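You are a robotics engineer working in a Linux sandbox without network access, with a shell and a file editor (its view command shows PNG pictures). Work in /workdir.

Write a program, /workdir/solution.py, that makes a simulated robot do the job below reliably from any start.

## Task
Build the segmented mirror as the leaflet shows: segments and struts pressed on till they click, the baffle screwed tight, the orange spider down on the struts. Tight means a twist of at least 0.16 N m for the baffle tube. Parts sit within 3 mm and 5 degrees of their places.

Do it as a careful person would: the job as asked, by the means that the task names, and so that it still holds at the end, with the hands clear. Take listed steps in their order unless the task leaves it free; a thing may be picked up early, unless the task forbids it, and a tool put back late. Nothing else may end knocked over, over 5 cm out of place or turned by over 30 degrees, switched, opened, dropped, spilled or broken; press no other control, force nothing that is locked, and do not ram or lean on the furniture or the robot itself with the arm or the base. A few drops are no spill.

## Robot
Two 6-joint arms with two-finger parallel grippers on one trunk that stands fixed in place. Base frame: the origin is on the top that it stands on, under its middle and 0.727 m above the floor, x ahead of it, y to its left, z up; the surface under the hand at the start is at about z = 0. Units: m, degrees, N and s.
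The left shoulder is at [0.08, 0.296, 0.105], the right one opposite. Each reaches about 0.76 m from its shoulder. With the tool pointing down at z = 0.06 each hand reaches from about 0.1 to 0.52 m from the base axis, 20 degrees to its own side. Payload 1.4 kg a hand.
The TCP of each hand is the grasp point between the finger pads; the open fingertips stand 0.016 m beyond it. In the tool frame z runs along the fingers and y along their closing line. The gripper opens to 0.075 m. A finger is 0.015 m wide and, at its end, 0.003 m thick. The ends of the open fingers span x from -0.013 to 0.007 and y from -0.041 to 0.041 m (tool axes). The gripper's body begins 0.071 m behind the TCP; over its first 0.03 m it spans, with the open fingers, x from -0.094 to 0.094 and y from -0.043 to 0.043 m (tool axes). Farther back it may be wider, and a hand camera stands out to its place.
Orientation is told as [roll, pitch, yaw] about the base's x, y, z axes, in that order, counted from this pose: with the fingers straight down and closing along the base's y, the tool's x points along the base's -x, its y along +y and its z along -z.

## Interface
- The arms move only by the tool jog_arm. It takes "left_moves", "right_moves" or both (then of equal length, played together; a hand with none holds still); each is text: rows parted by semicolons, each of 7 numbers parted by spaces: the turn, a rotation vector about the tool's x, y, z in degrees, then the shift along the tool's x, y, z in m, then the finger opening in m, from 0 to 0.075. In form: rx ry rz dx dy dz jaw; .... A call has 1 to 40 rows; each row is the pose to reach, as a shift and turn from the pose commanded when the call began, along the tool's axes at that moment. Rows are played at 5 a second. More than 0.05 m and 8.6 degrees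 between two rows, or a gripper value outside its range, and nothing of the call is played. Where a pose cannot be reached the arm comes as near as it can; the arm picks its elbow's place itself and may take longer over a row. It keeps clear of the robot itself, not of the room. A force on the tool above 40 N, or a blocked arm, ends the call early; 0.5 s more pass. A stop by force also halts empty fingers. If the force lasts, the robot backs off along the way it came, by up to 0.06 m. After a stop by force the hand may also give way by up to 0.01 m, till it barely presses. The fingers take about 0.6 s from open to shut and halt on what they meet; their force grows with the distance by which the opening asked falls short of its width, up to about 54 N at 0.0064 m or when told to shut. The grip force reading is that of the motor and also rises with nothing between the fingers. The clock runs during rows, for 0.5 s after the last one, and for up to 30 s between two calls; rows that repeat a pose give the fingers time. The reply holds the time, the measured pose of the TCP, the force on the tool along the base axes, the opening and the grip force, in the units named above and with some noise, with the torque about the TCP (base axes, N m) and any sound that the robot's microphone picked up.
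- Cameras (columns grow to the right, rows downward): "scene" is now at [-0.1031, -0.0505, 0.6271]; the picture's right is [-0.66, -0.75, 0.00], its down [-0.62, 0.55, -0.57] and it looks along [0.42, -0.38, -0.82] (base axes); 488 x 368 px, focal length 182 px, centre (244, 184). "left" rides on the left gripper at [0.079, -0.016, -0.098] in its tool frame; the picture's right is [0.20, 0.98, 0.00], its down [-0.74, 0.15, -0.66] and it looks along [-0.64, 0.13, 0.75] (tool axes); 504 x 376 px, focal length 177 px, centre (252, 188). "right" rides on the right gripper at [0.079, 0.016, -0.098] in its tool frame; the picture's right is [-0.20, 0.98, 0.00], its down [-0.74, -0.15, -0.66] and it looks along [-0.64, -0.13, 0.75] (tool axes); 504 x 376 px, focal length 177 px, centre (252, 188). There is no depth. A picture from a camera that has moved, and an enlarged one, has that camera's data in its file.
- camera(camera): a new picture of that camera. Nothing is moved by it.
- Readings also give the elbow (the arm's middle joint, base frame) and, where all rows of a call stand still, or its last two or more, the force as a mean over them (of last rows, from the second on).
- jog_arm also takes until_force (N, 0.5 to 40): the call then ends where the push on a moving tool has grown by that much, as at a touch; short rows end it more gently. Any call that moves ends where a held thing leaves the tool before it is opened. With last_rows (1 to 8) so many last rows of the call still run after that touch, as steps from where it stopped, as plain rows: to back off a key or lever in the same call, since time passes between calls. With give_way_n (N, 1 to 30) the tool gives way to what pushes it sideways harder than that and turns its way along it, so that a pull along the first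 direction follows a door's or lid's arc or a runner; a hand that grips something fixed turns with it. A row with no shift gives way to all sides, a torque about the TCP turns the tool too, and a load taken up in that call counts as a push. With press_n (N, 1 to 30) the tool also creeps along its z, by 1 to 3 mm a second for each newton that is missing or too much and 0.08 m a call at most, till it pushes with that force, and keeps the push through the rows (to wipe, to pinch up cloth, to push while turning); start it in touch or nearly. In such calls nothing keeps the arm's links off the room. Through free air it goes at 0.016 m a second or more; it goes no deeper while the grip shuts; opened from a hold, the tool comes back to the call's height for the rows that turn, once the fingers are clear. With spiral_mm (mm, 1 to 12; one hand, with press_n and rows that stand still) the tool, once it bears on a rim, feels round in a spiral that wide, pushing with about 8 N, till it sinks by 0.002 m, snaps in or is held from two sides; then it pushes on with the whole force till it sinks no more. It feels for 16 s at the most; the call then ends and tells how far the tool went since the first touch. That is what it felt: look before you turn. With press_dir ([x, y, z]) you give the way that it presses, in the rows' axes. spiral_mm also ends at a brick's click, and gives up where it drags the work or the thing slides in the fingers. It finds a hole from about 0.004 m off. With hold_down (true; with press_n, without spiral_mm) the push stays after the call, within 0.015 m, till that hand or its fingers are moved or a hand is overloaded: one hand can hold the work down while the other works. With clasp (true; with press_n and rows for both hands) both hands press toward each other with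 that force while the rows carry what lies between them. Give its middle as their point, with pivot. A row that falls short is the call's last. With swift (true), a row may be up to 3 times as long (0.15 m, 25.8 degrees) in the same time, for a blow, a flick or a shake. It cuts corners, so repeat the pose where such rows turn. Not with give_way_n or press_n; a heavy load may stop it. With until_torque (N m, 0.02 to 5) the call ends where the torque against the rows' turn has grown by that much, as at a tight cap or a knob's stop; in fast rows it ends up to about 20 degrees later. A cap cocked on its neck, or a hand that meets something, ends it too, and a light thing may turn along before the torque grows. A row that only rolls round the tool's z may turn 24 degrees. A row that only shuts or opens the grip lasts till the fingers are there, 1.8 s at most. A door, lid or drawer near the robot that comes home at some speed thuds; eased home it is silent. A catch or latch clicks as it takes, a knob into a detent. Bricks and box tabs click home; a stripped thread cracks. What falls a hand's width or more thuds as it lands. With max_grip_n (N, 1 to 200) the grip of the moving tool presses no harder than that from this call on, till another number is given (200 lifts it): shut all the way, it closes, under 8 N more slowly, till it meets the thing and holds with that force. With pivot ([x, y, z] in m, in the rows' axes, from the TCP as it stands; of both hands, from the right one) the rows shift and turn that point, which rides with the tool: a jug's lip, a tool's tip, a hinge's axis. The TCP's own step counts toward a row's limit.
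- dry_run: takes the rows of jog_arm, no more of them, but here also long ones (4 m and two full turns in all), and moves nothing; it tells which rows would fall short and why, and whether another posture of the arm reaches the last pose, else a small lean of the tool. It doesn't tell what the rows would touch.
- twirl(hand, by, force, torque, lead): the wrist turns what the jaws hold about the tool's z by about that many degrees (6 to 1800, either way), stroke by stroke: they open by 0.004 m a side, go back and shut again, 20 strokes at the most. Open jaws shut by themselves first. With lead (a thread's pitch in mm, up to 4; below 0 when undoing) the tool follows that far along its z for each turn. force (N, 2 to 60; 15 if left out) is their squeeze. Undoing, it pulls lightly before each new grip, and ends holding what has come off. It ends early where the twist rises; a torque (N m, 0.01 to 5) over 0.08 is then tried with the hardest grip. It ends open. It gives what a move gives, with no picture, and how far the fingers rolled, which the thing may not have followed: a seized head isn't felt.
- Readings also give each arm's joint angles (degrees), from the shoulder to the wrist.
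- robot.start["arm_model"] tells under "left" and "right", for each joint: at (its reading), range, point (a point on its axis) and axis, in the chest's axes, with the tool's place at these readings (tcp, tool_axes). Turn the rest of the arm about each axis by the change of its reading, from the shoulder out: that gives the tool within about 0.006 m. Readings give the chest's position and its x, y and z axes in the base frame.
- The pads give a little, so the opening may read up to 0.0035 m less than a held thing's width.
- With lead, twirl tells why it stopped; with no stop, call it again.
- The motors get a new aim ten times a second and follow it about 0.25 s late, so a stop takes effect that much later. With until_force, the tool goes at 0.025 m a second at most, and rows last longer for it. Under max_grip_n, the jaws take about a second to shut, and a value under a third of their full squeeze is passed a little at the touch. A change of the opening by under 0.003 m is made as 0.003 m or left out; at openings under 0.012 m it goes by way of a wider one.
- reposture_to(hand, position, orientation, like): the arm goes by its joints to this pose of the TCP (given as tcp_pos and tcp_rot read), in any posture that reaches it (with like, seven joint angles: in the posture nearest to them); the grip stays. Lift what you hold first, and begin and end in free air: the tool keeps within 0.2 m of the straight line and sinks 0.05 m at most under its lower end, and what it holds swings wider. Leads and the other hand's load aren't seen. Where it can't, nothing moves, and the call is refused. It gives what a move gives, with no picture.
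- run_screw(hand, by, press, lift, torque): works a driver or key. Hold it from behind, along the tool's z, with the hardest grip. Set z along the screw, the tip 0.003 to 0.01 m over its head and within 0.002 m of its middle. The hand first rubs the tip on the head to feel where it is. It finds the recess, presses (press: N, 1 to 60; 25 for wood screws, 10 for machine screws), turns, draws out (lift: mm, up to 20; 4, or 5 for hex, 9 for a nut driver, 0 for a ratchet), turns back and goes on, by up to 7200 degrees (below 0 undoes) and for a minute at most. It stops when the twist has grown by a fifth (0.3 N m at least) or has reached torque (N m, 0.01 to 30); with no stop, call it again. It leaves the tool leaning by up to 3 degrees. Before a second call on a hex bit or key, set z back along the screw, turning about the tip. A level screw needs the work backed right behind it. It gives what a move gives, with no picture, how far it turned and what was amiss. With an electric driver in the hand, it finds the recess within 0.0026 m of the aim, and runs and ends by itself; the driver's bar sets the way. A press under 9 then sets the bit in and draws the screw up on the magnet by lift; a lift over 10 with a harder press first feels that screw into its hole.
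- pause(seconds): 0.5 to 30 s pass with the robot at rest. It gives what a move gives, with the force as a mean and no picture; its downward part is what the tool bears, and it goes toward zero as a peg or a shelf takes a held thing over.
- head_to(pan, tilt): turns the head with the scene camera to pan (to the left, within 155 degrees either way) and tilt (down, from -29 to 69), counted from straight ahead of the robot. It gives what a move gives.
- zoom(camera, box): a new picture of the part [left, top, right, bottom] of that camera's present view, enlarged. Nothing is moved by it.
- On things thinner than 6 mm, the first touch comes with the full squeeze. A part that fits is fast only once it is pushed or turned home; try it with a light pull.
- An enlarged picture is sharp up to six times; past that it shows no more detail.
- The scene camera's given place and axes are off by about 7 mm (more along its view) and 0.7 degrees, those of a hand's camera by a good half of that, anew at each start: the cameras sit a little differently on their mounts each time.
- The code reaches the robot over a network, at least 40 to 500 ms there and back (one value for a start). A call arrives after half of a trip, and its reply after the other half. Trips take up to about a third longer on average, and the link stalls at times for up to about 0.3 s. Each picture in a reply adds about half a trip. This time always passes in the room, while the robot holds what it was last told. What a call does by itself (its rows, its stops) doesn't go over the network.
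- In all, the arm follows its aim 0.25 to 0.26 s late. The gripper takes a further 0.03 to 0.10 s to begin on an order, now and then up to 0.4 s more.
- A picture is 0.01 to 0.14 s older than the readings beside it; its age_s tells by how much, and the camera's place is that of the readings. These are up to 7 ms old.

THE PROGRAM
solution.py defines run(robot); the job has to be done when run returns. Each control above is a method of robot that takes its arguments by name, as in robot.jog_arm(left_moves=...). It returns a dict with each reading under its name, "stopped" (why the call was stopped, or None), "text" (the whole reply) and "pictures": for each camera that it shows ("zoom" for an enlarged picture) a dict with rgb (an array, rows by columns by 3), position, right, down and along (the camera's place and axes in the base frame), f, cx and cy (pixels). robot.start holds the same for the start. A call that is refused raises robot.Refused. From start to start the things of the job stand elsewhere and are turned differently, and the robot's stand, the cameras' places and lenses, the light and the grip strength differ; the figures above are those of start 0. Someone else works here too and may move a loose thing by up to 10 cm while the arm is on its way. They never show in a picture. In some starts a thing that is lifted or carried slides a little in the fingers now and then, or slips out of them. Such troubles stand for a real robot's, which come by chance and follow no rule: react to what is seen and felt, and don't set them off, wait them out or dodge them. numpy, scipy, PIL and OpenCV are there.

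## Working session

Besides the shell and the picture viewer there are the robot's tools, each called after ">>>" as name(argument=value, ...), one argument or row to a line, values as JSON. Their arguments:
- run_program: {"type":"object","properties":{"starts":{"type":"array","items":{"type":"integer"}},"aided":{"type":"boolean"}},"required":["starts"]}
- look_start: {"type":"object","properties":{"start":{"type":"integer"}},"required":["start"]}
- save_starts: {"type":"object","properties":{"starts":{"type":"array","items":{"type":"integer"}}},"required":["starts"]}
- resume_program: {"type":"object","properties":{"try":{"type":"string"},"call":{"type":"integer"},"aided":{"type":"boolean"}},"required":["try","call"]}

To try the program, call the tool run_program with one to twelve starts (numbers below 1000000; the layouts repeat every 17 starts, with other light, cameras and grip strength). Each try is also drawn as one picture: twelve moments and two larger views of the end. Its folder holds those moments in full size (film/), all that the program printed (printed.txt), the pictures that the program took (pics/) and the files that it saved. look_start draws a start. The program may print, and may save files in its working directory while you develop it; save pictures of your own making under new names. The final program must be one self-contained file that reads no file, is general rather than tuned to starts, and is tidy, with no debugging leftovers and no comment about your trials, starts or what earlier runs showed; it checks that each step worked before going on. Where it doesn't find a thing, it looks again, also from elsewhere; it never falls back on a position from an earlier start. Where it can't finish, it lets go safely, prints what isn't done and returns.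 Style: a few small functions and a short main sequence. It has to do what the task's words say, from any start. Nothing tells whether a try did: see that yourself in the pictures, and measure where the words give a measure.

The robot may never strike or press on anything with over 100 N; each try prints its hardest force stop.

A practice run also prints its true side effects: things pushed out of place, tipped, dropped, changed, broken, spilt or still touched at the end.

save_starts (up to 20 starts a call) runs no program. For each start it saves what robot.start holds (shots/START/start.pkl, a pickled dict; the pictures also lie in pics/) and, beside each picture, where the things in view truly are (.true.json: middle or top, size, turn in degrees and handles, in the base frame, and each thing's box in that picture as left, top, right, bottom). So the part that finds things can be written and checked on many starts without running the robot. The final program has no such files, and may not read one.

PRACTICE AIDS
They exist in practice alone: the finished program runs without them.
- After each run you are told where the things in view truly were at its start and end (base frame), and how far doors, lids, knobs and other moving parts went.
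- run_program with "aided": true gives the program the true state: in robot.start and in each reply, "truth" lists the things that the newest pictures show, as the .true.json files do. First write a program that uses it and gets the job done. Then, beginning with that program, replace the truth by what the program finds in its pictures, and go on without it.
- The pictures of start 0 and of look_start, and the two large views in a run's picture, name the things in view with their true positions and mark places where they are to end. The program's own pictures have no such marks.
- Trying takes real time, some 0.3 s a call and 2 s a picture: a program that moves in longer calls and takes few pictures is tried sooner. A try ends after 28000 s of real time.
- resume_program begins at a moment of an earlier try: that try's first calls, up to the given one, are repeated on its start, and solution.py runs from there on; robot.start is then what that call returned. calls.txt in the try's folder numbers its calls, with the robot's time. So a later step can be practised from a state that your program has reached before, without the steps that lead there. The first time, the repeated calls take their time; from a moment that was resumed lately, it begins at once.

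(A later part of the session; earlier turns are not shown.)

```bash
cd /workdir; awk '/checkpoint 6/{f=1} f' runs/026_start14/log.txt | grep -v "stroke\|fallen" | cut -c1-170 | head -190
```

```text
== checkpoint 6 call 300 clock 386.2
  choose baffle tube [ 740.3 -381.2    1.6] [ 0.11 -0.87  2.99] tilt 55 score -2.75
    locate [-5.3 -0.   0.5] [-0.13  0.87 -1.09] 0.99 122 0.93
    locate [0.1 0.2 0.4] [ 0.    0.   -4.87] 1.0 118 0.93
    held [-2.   1.   1.2] [ 0.09 -0.04 -0.02] 0.82 129 | [-1.9  1.1  0.9] [ 0.15 -0.88 -0.06] 0.82 130 | 
  put_down [ 454.7 -443.5    0. ] [ 0.  0. -5.]
    held [ 0.   0.1 -0. ] [ 0.58 -0.04  0.42] 0.85 137 | [ 0.2  0.1 -0.4] [ 0.37 -0.98  0.07] 0.84 136 | 
      lower [-0.2  0.   8.6] lag 0.3 [-0.4 -0.8  2.1]
      lower [0.4 0.7 7.2] lag 0.9 [-0.7 -0.9  1.6]
      lower [ 0.2 -0.2  4.8] lag 0.5 [-0.3 -0.5  2.5]
      lower [0.6 0.8 3.3] lag 1.0 [-0.3  0.   3.2]
      lower [ 0.  -0.1  1.1] lag 0.8 [-0.9  0.5  1.4]
      lower [ 1.  -0.8  0.2] lag 1.8 [0.4 0.8 3.1]
      lower [ 2.3 -0.6  0.4] lag 3.7 [-1.9  0.8  3. ]
      lower [ 2.6 -1.5 -0. ] lag 5.1 [0.2 0.1 5.1]
  choose baffle tube [ 457.3 -445.1   -0. ] [ 0.    0.   -4.93] tilt 10 score 1.45
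    locate [1.  1.4 0.9] [0.   0.   0.17] 0.99 116 0.96
    locate [ 0.2  0.4 -0.1] [ 0.    0.   -0.45] 0.99 119 0.97
    held [ 0.5 -0.2 -0.7] [0.65 0.03 0.2 ] 0.88 131 | [-0.5 -0.4 -0. ] [0.46 1.31 0.52] 0.91 135 | 
    held [-0.1 -0.1  0.2] [0.11 0.01 0.27] 0.80 87 | [-0.4 -0.1  0.4] [0.04 0.42 0.2 ] 0.79 86 | 
      plate [0.2 0.4 0.6] [-0.27  0.08 -0.09] 0.89 394
    held [ 5.7  1.4 -5.4] [-1.87  0.03  0.08] 0.45 55 | [ 5.3  1.3 -5.2] [-2.09  1.06  0.34] 0.49 62 | 
      plate [0.4 0.3 0.1] [-0.18  0.11 -0.12] 0.88 418
    held [-1.1 -0.6  1.2] [-1.06 -0.01  0.01] 0.54 61 | [ 2.5  0.1 -2.3] [-1.14 -5.18  0.15] 0.43 54 | 
      plate [ 0.5 -0.1  0.4] [-0.26  0.14 -0.06] 0.93 457
      lower [-0.3  0.2 12.7] lag 0.3 [4.8 1.  0.7]
      lower [-0.9  0.1 11.2] lag 0.9 [-1.  -0.2 -1.2]
      lower [-0.8  0.3  9.6] lag 1.2 [ 2.7 -0.6  3.1]
      lower [-0.8  0.1  9.2] lag 2.9 [1.5 0.4 5.3]
      lower [-0.9 -0.3  8.9] lag 4.5 [5.1 1.3 9.8]
      lower [-0.8  0.   8.7] lag 6.3 [-0.7  0.7 11.1]
   . 482.0 tool [ 436.  -252.7   88. ] [ -1.31 -11.68   1.25] F [ 2.5  0.5 10.5] w 0.0323 59.3 ['the right tool went since the first touch: [0.0001, -0.0003, -0.0002]']
      spiral [-0.4 -0.6  8.5] [ 1.3  -0.98  0.14] ['chest position: [0.0, 0.0001, 0.1051]', 'chest axes: [[1.0, 0.0, 0.0001], [0.0, 1.0, -0.0001], [-0.0001, 0.0001, 1.0]]
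      lower [-0.4  0.8  8.3] lag 1.7 [ 3.3  0.  14.6]
      lower [-0.3  0.5  8.1] lag 3.5 [ 3.6  0.  17.4]
      lower [0.1 0.1 7.6] lag 4.9 [ 2.3  1.4 22.2]
      lower [-0.  -0.2  6.6] lag 5.9 [ 0.5  0.7 24. ]
the baffle tube does not find its seat; trying again
    held [-3.5 -0.7  3.4] [ 2.79  0.01 -0.6 ] 0.83 91 | [-2.9 -0.7  2.9] [ 3.   -0.93 -0.37] 0.80 87 | 
      plate [0.7 0.3 0.3] [-0.04 -0.07  0.18] 0.9 397
    held [-0.  0.  0.] [ 0.15  0.01 -0.06] 0.82 90 | [-0.6 -0.1  0.4] [-0.02  0.83  0.02] 0.83 91 | 
      plate [-0.1 -0.4  0.2] [-0.05 -0.   -0.12] 0.88 390
    held [-0.   0.1 -0. ] [ 0.14  0.01 -0.14] 0.76 85 | [ 2.6  0.6 -2.1] [ 0.58 -3.27 -0.66] 0.65 77 | 
      plate [0.3 0.3 0.2] [-0.04 -0.01  0.01] 0.89 401
      lower [-2.  -0.4 14.6] lag 0.4 [ 4.9 -0.4  0.5]
      lower [-1.4 -0.1 13.7] lag 1.5 [-4.5 -1.1 -2.3]
      lower [ 0.   0.2 12.2] lag 1.9 [0.6 0.2 2.4]
      lower [-0.3  0.  10.4] lag 2.1 [-1.4  0.2  0.5]
      lower [-0.5 -0.2  8.3] lag 2.1 [ 2.4 -0.3  2.8]
      lower [ 0.4 -0.3  6.6] lag 2.3 [0.4 0.1 1.9]
      lower [0.2 0.  4.7] lag 2.4 [-1.  -0.2  1.6]
      lower [-0.   0.   2.5] lag 2.2 [-0.1  0.4  1.1]
      lower [-0.2  0.1  1.6] lag 3.3 [4.2 0.4 8. ]
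      lower [-0.2  0.2  1.3] lag 5.0 [ 5.5  0.2 10.6]
   . 619.0 tool [ 435.5 -248.5   75.7] [  0.2   -0.68 -93.35] F [-6.2  1.6  0.1] w 0.0323 25.7 ['stopped in row 38 (right hand): the torque grew by the amount asked; the 
      proof [0.06, -0.18, 0.32]
   . 634.1 tool [ 435.9 -251.    81.4] [  0.43  -0.4  116.14] F [3.7 1.5 2.7] w 0.0323 29.4 ['stopped in row 3 (right hand): the torque grew by the amount asked; the comm
      proof [0.04, -0.02, 0.34]
== checkpoint 7 call 434 clock 639.9
  choose strut [ 538.4 -394.3    6.3] [  0.23  -0.15 135.82] tilt 20 score 1.5
    locate [-2.2  0.   2.6] [-0.23  0.15 -0.26] 0.89 311 0.7
    locate [ 1.  -0.9 -0.4] [-0.    0.    0.18] 0.85 261 0.7
    held [0.1 0.5 1. ] [ 0.14  0.05 -0.06] 0.94 110 | [-1.1  0.2  2.3] [-0.1   1.14  0.06] 0.95 106 | 
    held [ 0.3 -0.1 -0.2] [ 0.04  0.02 -0.06] 0.82 72 | [-0.5 -0.2  0.6] [-0.08  0.71  0.  ] 0.84 71 | 
      plate [ 0.8  0.1 -0.1] [-0.92 -0.39 -0.34] 0.89 189
    held [-0.2  0.   0.1] [-0.1   0.01  0.03] 0.84 74 | [-0.4 -0.   0.3] [-0.12  0.15  0.04] 0.84 74 | 
      plate [ 0.9 -0.4 -0.3] [-1.12 -0.53 -0.42] 0.88 186
    held [-0.  0.  0.] [-0.1   0.01  0.05] 0.89 80 | [-0.7 -0.2  0.7] [-0.22  0.61  0.08] 0.89 77 | 
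      plate [ 1.  -0.7 -0.4] [-1.21 -0.66 -0.45] 0.87 186
      lower [ 0.2 -0.  21.4] lag 1.8 [6.  0.8 3.3]
      lower [-1.  -0.3 18.6] lag 1.1 [5.4 0.4 0.8]
      lower [-0.2  0.2 18.1] lag 2.5 [2.9 0.9 3.6]
      lower [-1.7  0.4 15.7] lag 2.3 [2.7 0.3 1.5]
      lower [-1.4  0.3 13.3] lag 1.9 [2.2 0.3 2.1]
      lower [-1.1 -0.3 11.5] lag 2.2 [ 0.6 -0.8  1.9]
      lower [-1.  -0.2  9.8] lag 2.6 [-4.4 -1.3 -1. ]
      lower [-1.2 -0.6  8.8] lag 3.6 [-0.2 -0.4  2. ]
      lower [-1.  -0.8  5.7] lag 2.6 [-3.6 -0.5  0. ]
      lower [-1.2  0.1  4.4] lag 3.3 [ 0.2 -0.3  1.7]
      lower [-1.1 -0.1  2.2] lag 3.1 [-1.4  0.1  3.5]
      lower [-1.  -0.4  1.8] lag 4.7 [-2.2 -0.5  6.4]
      lower [-0.9 -0.3  1.7] lag 6.7 [-2.  -1.1  9.7]
      press [ 1.3  0.6 14.6] []
      press [ 0.   1.5 14.5] []
   . 688.6 tool [ 493.1 -188.6  116.3] [ -0.56 -20.62  15.81] F [-4.2 -1.1 13.1] w 0.0109 59.8 ['heard: snap']
      press [-4.2 -1.1 13.1] ['snap']
== checkpoint 8 call 479 clock 693.6
  choose strut [ 575.6 -429.4    8.5] [  0.     0.   135.74] tilt 30 score 1.45
    locate [-0.1  1.1 -1.2] [ 0.    0.   -0.04] 0.89 284 0.76
    locate [-0.5 -0.1  1. ] [ 0.    0.   -0.05] 0.9 265 0.76
    held [-0.3 -0.1  0.1] [ 0.28  0.01 -0.15] 0.94 110 | [-0.9 -0.2  0.7] [ 0.19  0.57 -0.08] 0.93 110 | 
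    held [-0.4 -0.   0.3] [ 0.24  0.01 -0.11] 0.79 59 | [-3.  -0.7  3. ] [-0.12  2.7   0.11] 0.82 54 | 
      plate [ 0.2  0.4 -0.4] [-0.12  0.05 -0.05] 0.91 331
    held [-0.1  0.   0.1] [-0.35  0.02  0.28] 0.75 61 | [-4.8 -0.7  5.1] [-0.46  4.97  0.37] 0.83 57 | 
      plate [ 0.2 -0.  -0.1] [-0.12 -0.   -0.07] 0.91 327
    held [ 0.  -0.  -0.1] [-0.18  0.02  0.16] 0.76 62 | [-6.  -1.2  6.1] [-0.62  6.37  0.49] 0.89 58 | 
      plate [0.2 0.6 0. ] [-0.01  0.03 -0.04] 0.94 334
      lower [-0.  -0.4 20.2] lag 0.3 [0.8 0.3 2.6]
      lower [ 0.1  0.3 18.6] lag 0.6 [ 3.2 -0.2  1.8]
      lower [-0.7  0.1 16. ] lag 0.0 [ 1.3 -0.3  3.7]
      lower [-0.4 -0.6 13.5] lag -0.4 [1.1 0.3 1.6]
      lower [-0.7 -0.2 12.3] lag 0.4 [ 1.3 -0.2  1.5]
      lower [-0.8  0.3 10. ] lag 0.1 [-0.4 -0.3  0.6]
      lower [-0.7  0.2  8.2] lag 0.3 [1.2 1.1 2.1]
      lower [-0.6  0.2  5.8] lag 0.0 [0.3 0.5 2.3]
      lower [ 0.  -0.8  3.6] lag -0.2 [-0.5  1.3  2.3]
      lower [-0.4  0.3  2.3] lag 0.5 [-0.4 -1.4  5. ]
      lower [-0.5  0.3  1.9] lag 2.0 [-0.2  0.6 10.1]
      lower [-0.3 -0.6  1.5] lag 3.6 [-1.7 -0.6 14. ]
   . 737.8 tool [ 341.2 -230.5  116.7] [ -0.04 -30.16  15.8 ] F [-2.6 -1.4 17.5] w 0.0107 59.9 ['heard: snap']
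      lower [-0.4 -0.3  0.1] lag 4.2 [-2.6 -1.4 17.5]
      lower [-0.4  0.4 -2.3] lag 3.8 [-3.9 -2.2 18.9]
      lower [ 0.   0.6 -2.7] lag 5.3 [-5.4 -2.2 23.1]
== checkpoint 9 call 523 clock 744.4
  choose strut [ 611.1 -465.5    8.3] [  0.     0.   135.65] tilt 40 score 1.15
    locate [-0.8  1.  -0.9] [0.   0.   0.06] 0.93 196 0.81
    locate [-0.2 -0.4  0.1] [ 0.    0.   -0.03] 0.93 191 0.79
    held [-0.  -0.2 -1.1] [-0.31  0.    0.32] 0.83 98 | [ 1.3  0.  -2.3] [-0.12 -1.64  0.13] 0.84 100 | 
    held [-0.4 -0.1  0.3] [ 0.09  0.   -0.04] 0.91 62 | [-2.6 -0.3  2.2] [-0.03  3.29  0.07] 0.90 53 | 
      plate [0.5 0.9 0.3] [-0.12  0.07  0.06] 0.83 222
    held [-0.1 -0.1  0.3] [-0.01  0.    0.04] 0.93 63 | [-2.7 -0.4  2.4] [-0.24  3.96  0.26] 0.98 52 | 
      plate [-0.2 -0.2  0.3] [-0.13  0.06 -0.14] 0.79 222
    held [ 0.   0.  -0.1] [ 0.06  0.   -0.02] 0.91 62 | [-2.6 -0.3  2.3] [-0.18  3.69  0.2 ] 0.98 51 | 
      plate [0.1 0.2 0.2] [-0.2   0.02 -0.11] 0.83 241
      lower [-1.2 -0.5 20.7] lag 0.2 [ 4.2 -1.   1.9]
      lower [-0.9 -1.  19.8] lag 1.2 [ 3.  -0.5  0.9]
      lower [ 0.2  0.1 18.5] lag 1.9 [ 0.3 -0.1  1.5]
      lower [-0.3  0.2 16.3] lag 1.7 [ 0.8 -2.1  1.4]
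      lower [-0.1  0.1 15.7] lag 3.1 [ 1.1 -1.8  7.3]
      lower [-0.2 -0.2 15.4] lag 4.7 [-1.   0.1 10.5]
      lower [-0.1  0.5 15. ] lag 6.2 [-2.3 -0.7 13.2]
   . 783.8 tool [ 450.2 -339.   114.7] [ -0.3  -41.46   1.22] F [-0.4  0.3  1.6] w 0.0107 60.3 ['the right tool went since the first touch: [0.0003, -0.0009, -0.0144]', '
      spiral [-1.6  0.6  1.5] [-0.76  0.87  0.29] ['chest axes: [[1.0, 0.0, 0.0], [0.0, 1.0, 0.0], [0.0, 0.0, 1.0]]', 'head pan, tilt: [-16.7, 51.6]', 'stopped in row 3 (
      lower [-0.2 -0.4  1.3] lag 1.8 [0.8 1.2 5.3]
      lower [-0.3  0.5  0.8] lag 3.2 [-1.4 -0.2  9.7]
      lower [-0.   0.9  0.4] lag 4.7 [-4.   0.9 13.4]
      lower [1.4 0.  0. ] lag 6.1 [-4.   0.6 15.5]
      press [-5.3  0.9 16.3] []
      press [-6.7  0.8 17.5] []
      press [-6.6  1.  17.9] []
      press [-6.3  0.3 17.7] []
      press [-6.5  0.7 18.3] []
      press [-7.4  0.5 19.4] []
   . 793.1 tool [ 454.8 -339.3  107.2] [ -0.12 -43.37   1.18] F [-9.3  1.8 21. ] w 0.0107 60.6 ['heard: snap']
      press [-9.3  1.8 21. ] ['snap']
== checkpoint 10 call 567 clock 798.0
  choose spider [ 566.2 -589.4    0.8] [-0.53 -0.18 -0.52] tilt 30 score 1.3
    locate [-0.1 -1.4  3.8] [ 0.53  0.18 -0.2 ] 0.96 259 0.99
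    locate [1.2 0.2 0.9] [0.   0.   0.14] 0.92 244 0.99
    held [-1.5  1.1 -1.8] [ 0.12 -0.12 -0.52] 0.91 275 | [-1.6  1.1 -1.7] [ 0.24 -0.33 -0.44] 0.88 268 | 
   . 823.4 tool [ 438.8 -263.7  206.1] [ -1.86 -31.08  14.43] F [-1.9 -0.7 -2.9] w 0.0 46.1 ['heard: thud', 'stopped in row 17 (right hand): the held thing left the tool;
the arm was stopped on its way; trying again
      LOST at [ 449.8 -261.8  183. ] [-2.57 -0.54 43.91] 0.0
== checkpoint seek2 call 593 clock 839.0
  choose spider [ 552.2 -296.8   18.5] [16.57  9.82 85.7 ] tilt 40 score 0.99
    locate [-0.9 -1.2  1. ] [-0.24 -0.66 -0.23] 0.83 144 0.97
    locate [-1.   0.5  0.4] [-0.    0.22 -0.14] 0.85 164 0.96
    held [-0.3  0.2  0.8] [ 0.    0.07 -0.02] 0.74 180 | [-0.3  0.2  1. ] [-0.14  0.21 -0.05] 0.78 188 | 
    held [ 0.2  0.2 -0.6] [0.52 0.02 0.  ] 0.77 188 | [ 0.3  0.3 -0.8] [0.61 0.12 0.05] 0.77 186 | 
      plate [-0.1 -0.4  0.4] [-0.03 -0.12 -0.11] 0.79 234
    held [ 0.1 -0.  -0.1] [ 0.08  0.03 -0.01] 0.74 181 | [ 0.1 -0.  -0. ] [ 0.06  0.03 -0.01] 0.74 181 | 
      plate [-0.6 -1.4  0.6] [ 0.03 -0.09 -0.4 ] 0.81 256
    held [-0.1  0.   0. ] [0.02 0.01 0.02] 0.79 191 | [-0.1  0.1 -0. ] [0.1  0.12 0.06] 0.78 189 | 
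      plate [-0.7 -1.7  0.5] [ 0.05 -0.06 -0.27] 0.79 266
      lower [-0.5  0.  15.9] lag -0.6 [4.2 1.9 2.4]
      lower [-0.4 -0.4 14.6] lag 0.1 [1.1 2.  0.3]
      lower [-0.4 -0.3 12.9] lag 0.4 [3.9 1.9 1.1]
      lower [-0.5  0.3 12.1] lag 1.5 [3.2 1.5 6.4]
      lower [-0.4  0.6 11.2] lag 2.7 [-4.5 -1.5  1. ]
      lower [-0.3 -0.3 10.7] lag 4.1 [-0.2  3.9 10.6]
      lower [-0.1 -0.4 10.4] lag 5.7 [-1.4  4.  12.3]
   . 907.8 tool [ 426.5 -247.6  174. ] [  0.84 -41.82 -30.18] F [1.5 2.6 4.6] w 0.0302 59.2 ['the right tool went since the first touch: [-0.0001, 0.0011, -0.0107]', 'sto
      spiral [0.  1.1 0.8] [-1.43 -0.48 -0.56] ['chest axes: [[1.0, 0.0, 0.0], [0.0, 1.0, 0.0], [0.0, 0.0, 1.0]]', 'head pan, tilt: [-16.7, 51.6]', 'stopped in row 3 (rig
      lower [0.1 0.  0.6] lag 1.6 [1.1 2.6 8.3]
      lower [ 0.5 -0.3 -0.1] lag 2.8 [-0.8  3.9  9.6]
      lower [ 0.7 -0.3 -0.5] lag 4.4 [-1.5  3.9 13. ]
      lower [ 0.9 -0.6 -0.6] lag 6.2 [-2.9  5.5 15.4]
      plate [ 0.3 -0.6  0.5] [ 0.05 -0.1  -0.03] 0.83 280
    seated spider [-0.3  1.4  1.3] [-0.19  0.42 -0.41] 0.86 166
== checkpoint 11 call 629 clock 915.7
```

```bash
cd /workdir && wc -l dev/*.py && cat dev/a_geom.py dev/b_parts.py
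```

```text
  138 dev/a_geom.py
  124 dev/b_parts.py
   73 dev/ba.py
    5 dev/build.py
  204 dev/c_vision.py
   26 dev/cal0.py
  249 dev/d_arm.py
   17 dev/dbg.py
   64 dev/e_plan.py
   10 dev/emu.py
   46 dev/exp_base.py
  292 dev/f_find.py
   69 dev/fingerba.py
  400 dev/g_job.py
   40 dev/geo.py
   33 dev/kin.py
    8 dev/tr.py
   30 dev/vis0.py
   78 dev/z_log.py
 1906 total
"""Builds the segmented mirror with the arm that stands nearest to its backplate.

Every part is found in pictures by fitting its outline, is measured again in the fingers,
and is then set on its place as the hand camera sees it. Lengths are in metres.
"""
import copy
import itertools
import re
from dataclasses import dataclass

import cv2
import numpy as np
from scipy import ndimage
from scipy.optimize import least_squares
from scipy.spatial import ConvexHull
from scipy.spatial.transform import Rotation

DEG = np.pi / 180
UP = np.array([0.0, 0.0, 1.0])
inv = np.linalg.inv
norm = np.linalg.norm


# ---------------------------------------------------------------- poses

def pose(shift=(0, 0, 0), turn=(0, 0, 0)):
    """A 4x4 pose from a shift and a rotation vector."""
    T = np.eye(4)
    T[:3, :3] = cv2.Rodrigues(np.array(turn, float))[0]
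    T[:3, 3] = shift
    return T


def upright(place, yaw=0.0):
    return pose(place, (0, 0, yaw))


def turned(T, *degrees):
    """A pose turned about its own z by each of these angles."""
    return [T @ upright((0, 0, 0), angle * DEG) for angle in degrees]


def grid(span, step, axes=((1, 0, 0), (0, 1, 0))):
    """Shifts that fill a square."""
    marks = np.arange(-span, span + 1e-9, step)
    return np.array(list(itertools.product(marks, marks))) @ axes


def raised(T, height):
    return pose((0, 0, height)) @ T


def backed(tool, distance):
    return tool @ pose(-UP * distance)


def turn_of(T):
    return Rotation.from_matrix(T[..., :3, :3]).as_rotvec()


def yaw_of(T):
    return np.arctan2(T[1, 0], T[0, 0])


def tilt_of(T):
    return np.arccos(np.clip(T[2, 2], -1, 1))


def bearing(v):
    return np.arctan2(v[1], v[0])


def polar(radius, angle, z=0.0):
    return np.array([radius * np.cos(angle), radius * np.sin(angle), z])


def wrapped(angle, period=2 * np.pi):
    return (angle + period / 2) % period - period / 2


def apply(T, points):
    return np.asarray(points) @ T[:3, :3].T + T[:3, 3]


def apart(A, B):
    """The level distance between two poses."""
    return norm(A[:2, 3] - B[:2, 3])


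# ---------------------------------------------------------------- shapes

class Solid:
    """A convex piece of a thing. Its colour tells how its outline shows; None only hides."""

    def __init__(self, corners, colour=None):
        self.corners, self.colour = np.array(corners, float), colour
        self.planes = np.unique(ConvexHull(self.corners).equations.round(7), axis=0)
        self.middle = self.corners.mean(0)
        self.radius = norm(self.corners - self.middle, axis=1).max()

    def gap(self, points):
        """How far points lie outside, at the least."""
        return (points @ self.planes[:, :3].T + self.planes[:, 3]).max(-1)

    def depth(self, origin, rays):
        """How far along each ray the solid begins; infinite where it is missed."""
        slope = rays @ self.planes[:, :3].T
        reach = -(self.planes[:, :3] @ origin + self.planes[:, 3]) / (slope + 1e-12)
        enter = np.where(slope < 0, reach, 0).max(1)
        return np.where(enter < np.where(slope >= 0, reach, np.inf).min(1), enter, np.inf)


def lathe(profile, colour=None, at=(0, 0, 0), sides=24, phase=0.0):
    """A solid round a vertical axis, from (radius, height) pairs."""
    angles = phase + np.arange(sides) * 2 * np.pi / sides
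    return Solid([polar(r, a, z) + at for r, z in profile for a in angles], colour)


def rod(radius, bottom, top, colour=None, **more):
    return lathe([(radius, bottom), (radius, top)], colour, **more)


def block(xs, ys, zs, colour=None, yaw=0.0):
    return Solid(apply(upright((0, 0, 0), yaw), list(itertools.product(xs, ys, zs))), colour)


def box_round(T, solids, margin):
    """The corners of a box round a thing."""
    corners = np.vstack([solid.corners for solid in solids])
    return apply(T, list(itertools.product(*zip(corners.min(0) - margin, corners.max(0) + margin))))


def placed(T, solids):
    return [Solid(apply(T, solid.corners), solid.colour) for solid in solids]


def row_of_balls(a, b, radius, count):
    return [(*p, radius) for p in np.linspace(a, b, count)]
from a_geom import *  #dev


# ---------------------------------------------------------------- the kit

# The backplate's x axis points to the socket that is nearest to the leaflet.
PLATE_TOP = 0.029
PEGS = [upright(polar(0.052, a * DEG, 0.003), a * DEG) for a in range(-90, 270, 60)]
SOCKETS = [upright(polar(0.090, a * DEG, 0.001)) for a in (0, 120, 240)]
PLATE = [rod(0.1049, -0.0089, -0.0011, "white", sides=48), rod(0.011, 0, 0.012)]
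for spot in (peg[:3, 3] * (1, 1, 0) for peg in PEGS):
    PLATE += [rod(0.01495, -0.0003, 0.003, "dark", at=spot), rod(0.008, 0, 0.011, at=spot, sides=6)]
for spot in (socket[:3, 3] * (1, 1, 0) for socket in SOCKETS):
    PLATE += [rod(0.010, 0, 0.0178, at=spot), rod(0.0062, 0.0179, 0.018, "dark", at=spot)]

HEXAGON = [lathe([(0.0283, 0), (0.02872, 0.0004), (0.02872, 0.0157), (0.0284, 0.016)], "gold", sides=6, phase=30 * DEG)]
TUBE = [lathe([(0.017, 0), (0.0174, 0.032), (0.0174, 0.055), (0.0164, 0.056)], "dark")]
STICK = [rod(0.0058, 0, 0.018), rod(0.0058, 0.018, 0.108, "dark"), rod(0.0058, 0.108, 0.1145, "white"),
         rod(0.0033, 0.1145, 0.128, sides=12)]
STAR = [lathe([(0.016, 0), (0.016, 0.025), (0.0142, 0.027)], "orange")]
for arm_angle in (0, 120 * DEG, 240 * DEG):
    STAR += [block((0.012, 0.083), (-0.0019, 0.0019), (0, 0.0085), "orange", arm_angle),
             rod(0.0091, 0, 0.0082, "orange", at=polar(0.09, arm_angle))]

CUPS = [pose((x, 0, 0.005)) for x in (-0.05, 0, 0.05)]
RACK = [block((-0.084, 0.084), (-0.0235, 0.0235), (0, 0.005), "blue")]
RACK += [rod(0.0119, 0, 0.024, "blue", at=cup[:3, 3]) for cup in CUPS]


def printed(across, up, colour):
    """A patch of the leaflet's face, from its edges along and up the face."""
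    face = pose((0, -0.0965, 0), (63 * DEG, 0, 0))
    layers = (0, 0.001) if colour == "card" else (0.001, 0.002)
    return Solid(apply(face, list(itertools.product(across, up, layers))), colour)


TENT = [Solid([(x, y, z) for x in (-0.21, 0.21) for y, z in ((-0.0965, 0), (0.0965, 0), (0.039, 0.266))])]
PAGE = [printed((-0.21, 0.21), (0, 0.297), "card"), printed((-0.197, 0.088), (0.272, 0.291), "dark")]
PAGE += [printed((x - 0.026, x + 0.026), (y - 0.016, y + 0.016), "gold") for x, y in (
    (-0.038, 0.208), (0.050, 0.200), (0.149, 0.189), (-0.151, 0.042), (-0.048, 0.042), (0.052, 0.056), (0.151, 0.064))]


@dataclass(eq=False)
class Kind:
    """A kind of thing, with what it takes to find it."""
    name: str
    solids: list
    turns: int          # how many of its turns about its upright axis look alike
    colour: str         # from afar it is a patch of this colour,
    height: float       # at this height
    size: float         # and of about this radius
    yaw_step: float     # in degrees, when it is searched for
    rivals: list        # turns or shifts of it that look nearly alike


@dataclass(eq=False)
class Grip:
    """A way to hold a part, in the part's axes, with angles in degrees."""
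    tip: np.ndarray     # where the fingertips go
    width: float
    headings: tuple     # of the hand, to be repeated in each turn of the part that looks alike
    tilts: tuple        # of the hand, the best first
    depth: float = 0.0  # how far the fingertips reach past their point


@dataclass(eq=False)
class Part(Kind):
    """A kind of part, with what it takes to grip it and to put it on."""
    balls: list
    length: float
    leans: tuple        # in degrees, how it may lie after a fall
    grips: list         # the first one puts it on; the others only bring it to a better spot
    standoff: float     # how far back from a grip the hand is well clear of it
    lead: float         # how far above its place it first meets what it goes on
    mark: tuple = ()    # tells its ends apart: points on fine detail, plain points, and their least contrast


def circles(radii, heights):
    return [polar(r, a * DEG, z) for r in radii for z in heights for a in range(0, 360, 7)]


def end_for_end(length):
    return pose(UP * length, (np.pi, 0, 0))


ROUND = 24
STEEPEST = 66   # with a hand that leans more, a part can only be laid on its side
BACKPLATE = Kind("backplate", PLATE, 3, "white", PLATE_TOP, 0.08, 5, [upright((0, 0, 0), 60 * DEG)])
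FULL_RACK = Kind("strut rack", RACK + [solid for cup in CUPS for solid in placed(cup, STICK)],
                 2, "dark", 0.03, 0.04, 6, [pose((x, 0, 0)) for x in (-0.05, 0.05)])
SEGMENT = Part("mirror segment", HEXAGON, 6, "gold", 0.012, 0.025, 15, [],
               balls=[(*polar(0.02, a * DEG, 0.008), 0.01) for a in range(30, 390, 60)],
               length=0.016, leans=(0, 20, 40, 90), standoff=0.065, lead=0.008,
               grips=[Grip(UP * 0.0055, 0.05, (30,), (10, 0, 20, 28, -10)),
                      Grip(UP * 0.0055, 0.05, (30,), (-20, -30, 37, -40, 45)),
                      Grip(UP * 0.0105, 0.05, (30,), (140, -140, -130))],
               mark=(circles((0.006, 0.0075, 0.009), [0.001]), circles((0.014, 0.017, 0.02), [0.001]), 6))
BAFFLE = Part("baffle tube", TUBE, ROUND, "dark", 0.03, 0.02, 360, [],
              balls=row_of_balls((0, 0, 0.015), (0, 0, 0.04), 0.02, 3),
              length=0.056, leans=(0, 90), standoff=0.045, lead=0.012,
              grips=[Grip(UP * 0.036, 0.035, (0,), (0, 10)),
                     Grip(UP * 0.036, 0.035, (0,), (20, -20, 35, -35, 45)),
                     Grip(UP * 0.036, 0.035, (0,), (55, 60, 90, -90), 0.006),
                     Grip(UP * 0.02, 0.035, (0,), (135, -135), 0.004)],
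              mark=(circles([0.0162], (0.038, 0.043, 0.048)), circles([0.0162], (0.008, 0.013, 0.018)), 1.5))
STRUT = Part("strut", STICK, ROUND, "dark", 0.006, 0.01, 360, [end_for_end(0.128)],
             balls=row_of_balls((0, 0, 0.006), (0, 0, 0.122), 0.007, 12),
             length=0.128, leans=(0, 60, 75, 90, 105, 120), standoff=0.085, lead=0.018,
             grips=[Grip(UP * 0.07, 0.012, (0,), (20, 30, 10, 40, 0)),
                    Grip(UP * 0.07, 0.012, (0,), (-20, 55, 65, 90, -90), 0.002)])
SPIDER = Part("spider", STAR, 3, "orange", 0.02, 0.02, 4, [],
              balls=[ball for socket in SOCKETS
                     for ball in row_of_balls(UP * 0.008, socket[:3, 3] + UP * 0.004, 0.01, 7)],
              length=0.027, leans=(0, 20), standoff=0.05, lead=0.014,
              grips=[Grip(UP * 0.013, 0.032, range(0, 120, 15), (20, 10, 30, 40, 0)),
                     Grip(UP * 0.013, 0.032, range(0, 120, 15), (-20,)),
                     Grip(polar(0.09, 0, -0.0005), 0.018, range(130, 231, 10), (30, 38, 45))])


# The work place: the wall in the backplate's axes, the robot's mast in its own.
WALL = [block((0.42, 0.6), (-1, 1), (-0.1, 1))]
MAST = [rod(0.055, 0, 0.04), Solid([polar(0.03, a) + at for a in range(7) for at in ((0, 0, 0), (-0.12, 0, 0.5))])]
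ARM_FOOT = [rod(0.05, 0, 0.09), block((-0.04, 0.04), (-0.105, 0.105), (0, 0.006))]
SHOULDER = [lathe([(0.055, 0), (0.07, 0.08), (0.07, 0.135), (0.04, 0.165)], sides=12)]
```

```bash
cd /workdir && cat dev/c_vision.py
```

```text
from a_geom import *  #dev


# ---------------------------------------------------------------- fitting shapes to pictures

class View:
    """A picture with its camera's pose, and the bodies (pose, solids) that may hide things."""

    def __init__(self, picture, camera, bodies=()):
        self.rgb = np.asarray(picture["rgb"], np.float32)
        self.f, self.centre = picture["f"], np.array([picture["cx"], picture["cy"]]) - 0.5
        self.camera, self.bodies = camera, list(bodies)
        red, green, blue = self.channels = cv2.split(cv2.GaussianBlur(self.rgb, (0, 0), 0.7))
        self.cues = {"dark": -np.maximum(np.maximum(red, green), blue) / 128,
                     "white": red / 128, "blue": -red / 128,
                     "gold": 2 * (red - blue) / (red + blue + 60),
                     "glare": np.maximum(np.minimum(red, green) - 225, 0) / 50,
                     "orange": 3 * (red - np.maximum(green, blue)) / (red + green + 60)}
        self.cues["card"] = self.cues["gold"]

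    def unhidden(self):
        bare = copy.copy(self)
        bare.bodies = []
        return bare

    def pixels(self, points):
        local = (np.asarray(points) - self.camera[:3, 3]) @ self.camera[:3, :3]
        return self.f * local[..., :2] / np.maximum(local[..., 2:], 1e-3) + self.centre

    def rays(self, pixels):
        flat = (pixels - self.centre) / self.f
        return np.c_[flat, np.ones(len(flat))] @ self.camera[:3, :3].T

    def inside(self, pixels, margin=0):
        size = np.array(self.rgb.shape[1::-1]) - 1
        return ((pixels >= margin) & (pixels <= size - margin)).all(-1)

    def first_hit(self, pixels, bodies):
        """For each pixel the nearest solid of these bodies (or None), and its depth."""
        rays = self.rays(pixels)
        hit, depth = np.full(len(rays), None), np.full(len(rays), np.inf)
        for T, solids in bodies:
            origin, local = apply(inv(T), self.camera[:3, 3]), rays @ T[:3, :3]
            for solid in solids:
                d = solid.depth(origin, local)
                hit[d < depth], depth = solid, np.minimum(depth, d)
        return hit, depth


def told_camera(picture):
    T = np.eye(4)
    axes = np.array([picture["right"], picture["down"], picture["along"]]).T
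    T[:3, :3], T[:3, 3] = Rotation.from_matrix(axes).as_matrix(), picture["position"]
    return T


def photograph(robot, camera, whole, points=None):
    """A new picture, enlarged as far as these points stay in it. whole is the camera's full view."""
    size = np.array(whole.rgb.shape[1::-1])
    pixels = np.clip([(0, 0), size] if points is None else whole.pixels(points), 0, size)
    half = size / 2 * max((np.ptp(pixels, axis=0) / size).max(), 1 / 6)
    if half[0] > 0.42 * size[0]:
        return robot.camera(camera=camera)["pictures"][camera]
    middle = np.clip((pixels.min(0) + pixels.max(0)) / 2, half, size - half)
    box = [int(round(edge)) for edge in (*(middle - half), *(middle + half))]
    return robot.zoom(camera=camera, box=box)["pictures"]["zoom"]


def silhouette(view, T, solid, spacing):
    """Evenly spaced points of a solid's outline, with their outward directions in the picture."""
    world = apply(T, solid.corners)
    if ((world - view.camera[:3, 3]) @ view.camera[:3, 2]).min() < 0.005:
        return np.zeros((0, 3)), np.zeros((0, 2))
    flat = view.pixels(world)
    loop = cv2.convexHull(flat.astype(np.float32), returnPoints=False)[:, 0]
    loop = np.r_[loop, loop[0]]
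    sides = np.diff(flat[loop], axis=0)
    run = np.r_[0, np.cumsum(norm(sides, axis=1) + 1e-9)]
    marks = np.linspace(0, run[-1], int(np.clip(run[-1] / spacing, 12, 200)), endpoint=False)
    side = np.searchsorted(run, marks, "right") - 1
    share = ((marks - run[side]) / np.diff(run)[side])[:, None]
    points = solid.corners[loop[side]] * (1 - share) + solid.corners[loop[side + 1]] * share
    return points, sides[side][:, ::-1] * (1, -1) / np.diff(run)[side, None]


def outline(view, T, solids, spacing=3, margin=2.0):
    """The part of a thing's outline that should show: points, outward directions, colours."""
    pieces = [(s, *silhouette(view, T, s, spacing)) for s in solids if s.colour]
    owner = np.concatenate([np.full(len(p), s) for s, p, _ in pieces])
    points, out = np.vstack([p[1] for p in pieces]), np.vstack([p[2] for p in pieces])
    world = apply(T, points)
    keep = view.inside(view.pixels(world), 3)
    owner, points, out, world = owner[keep], points[keep], out[keep], world[keep]
    pixels, bodies = view.pixels(world), [(T, solids), *view.bodies]
    within, _ = view.first_hit(pixels - out * min(margin, 1.0), bodies)
    beyond, depth = view.first_hit(pixels + out * margin, bodies)
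    own_depth = (world - view.camera[:3, 3]) @ view.camera[:3, 2]
    colour = np.array([s.colour for s in owner], object)
    behind = np.array([s.colour if s else "" for s in beyond], object)
    keep = (within == owner) & (depth > own_depth - 0.006) & (behind != colour)
    return points[keep], out[keep], colour[keep]


def sample(image, pixels):
    return ndimage.map_coordinates(image, [pixels[..., 1], pixels[..., 0]], order=1, mode="nearest")


def drops(view, colours, inner, outer):
    """How much more of its colour each outline point has at its inner pixels than at its outer ones."""
    drop = np.zeros(inner.shape[:-1])
    for colour in set(colours):
        own = colours == colour
        across = lambda cue: sample(view.cues[cue], inner[own]) - sample(view.cues[cue], outer[own])
        drop[own] = across(colour) + (np.maximum(across("glare"), 0) if colour == "gold" else 0)
    return drop


def edges(view, pixels, out, colours, reach):
    """How far out from each pixel its colour ends, and whether such an edge is there."""
    steps = np.arange(-reach - 2.5, reach + 2.6, 0.5)
    across = pixels[:, None] + steps[:, None] * out[:, None]
    drop, steps = drops(view, colours, across[:, :-4], across[:, 4:]), steps[2:-2]
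    rows = np.arange(len(drop))[:, None]
    best = (drop * (1 - 0.4 * (steps / (reach + 0.5)) ** 2))[:, 3:-3].argmax(1)[:, None] + 3
    found = (drop[rows, best] > np.maximum(drop[rows, best + (-1, 1)] - 0.01, 0.06)).all(1)
    rgb = np.stack([sample(channel, across) for channel in view.channels], -1)
    change = norm(rgb[:, :-4] - rgb[:, 4:], axis=2)
    best += change[rows, best + np.arange(-2, 3)].argmax(1)[:, None] - 2
    a, b, c = change[rows, best + (-1, 0, 1)].T
    return steps[best[:, 0]] + 0.5 * np.clip(0.5 * (c - a) / np.maximum(2 * b - a - c, 1e-6), -0.5, 0.5), found


@dataclass
class Fit:
    pose: np.ndarray
    share: float    # of the outline that should show, the part that lies on an edge
    count: float    # outline points that lie on an edge


def strength(found):
    return found.share * max(found.count, 0)


def fit(views, guess, solids, spread, reach=0.004):
    """Move a thing from a guess until its outline lies on the edges in the views.

    spread tells how far it may be off, in its own axes: three shifts, then three turns.
    """
    x, spread = np.zeros(6), np.array(spread, float)
    moved = lambda y: guess @ pose(y[:3] * spread[:3], y[3:] * spread[3:])
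    for narrowing in (1, 0.7, 0.45, 0.25, 0.1, 0):
        slopes, gaps, scales, expected = [], [], [], 0
        for view in views:
            T = moved(x)
            span = max(2.0, narrowing * reach * view.f / norm(T[:3, 3] - view.camera[:3, 3]))
            points, out, colours = outline(view, T, solids)
            pixels = view.pixels(apply(T, points))
            gap, found = edges(view, pixels, out, colours, span)
            nudged = [view.pixels(apply(moved(x + 0.01 * e), points)) for e in np.eye(6)]
            slopes.append(((np.array(nudged) - pixels) * out).sum(2).T[found] / 0.01)
            gaps.append(gap[found])
            scales.append(np.full(found.sum(), span / 2))
            expected += len(points)
        slope, gap, scale = np.vstack(slopes), np.concatenate(gaps), np.concatenate(scales)
        step = np.zeros(6)
        for _ in range(6):
            weight = 1.5 / (1 + ((gap - slope @ step) / scale) ** 2)
            step = np.linalg.solve(slope.T * weight @ slope + np.eye(6), slope.T * weight @ gap - x)
        x += step
    count = int((abs(gap - slope @ step) < 1.2).sum())
    return Fit(moved(x), count / max(expected, 1), count)


def votes(view, T, solids, shifts, band):
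    """For each shift of a thing, how many points of its outline part its colour from another; and of how many."""
    band = max(1.5, band * view.f / norm(T[:3, 3] - view.camera[:3, 3]))
    points, out, colours = outline(view, T, solids, spacing=max(3, band))
    pixels = view.pixels(apply(T, points)[:, None] + shifts)
    drop = drops(view, colours, pixels - band * out[:, None], pixels + band * out[:, None])
    return (np.tanh(drop / 0.3) * view.inside(pixels)).sum(0), len(points)


def slide(views, guesses, solids, shifts, band=0.003):
    """The guess, with one of the shifts, at which a thing's colours match best."""
    best = Fit(guesses[0], 0, 0)
    for T in guesses:
        count, expected = map(sum, zip(*(votes(view, T, solids, shifts, band) for view in views)))
        best = max(best, Fit(pose(shifts[count.argmax()]) @ T, count.max() / max(expected, 1), count.max()), key=strength)
    return best


def spots(view, colour, height, size, centre, radius):
    """Places round a centre where a patch of this colour and size stands out, the plainest first."""
    pitch = 0.004
    axis = np.arange(-radius, radius, pitch)
    grid = np.stack(np.broadcast_arrays(centre[0] + axis[:, None], centre[1] + axis, height), -1)
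    pixels = view.pixels(grid)
    top = sample(view.cues[colour], pixels)
    contrast = ndimage.gaussian_filter(top, 0.5 * size / pitch) - ndimage.gaussian_filter(top, size / pitch)
    peaks = (contrast == ndimage.maximum_filter(contrast, int(2 * size / pitch))) & (contrast > 0.02)
    peaks &= view.inside(pixels) & (np.hypot(axis[:, None], axis) < radius)
    places = grid[peaks][np.argsort(-contrast[peaks])]
    in_front = view.first_hit(view.pixels(places), view.bodies)[1]
    return places[in_front > (places - view.camera[:3, 3]) @ view.camera[:3, 2]] * (1, 1, 0)
```

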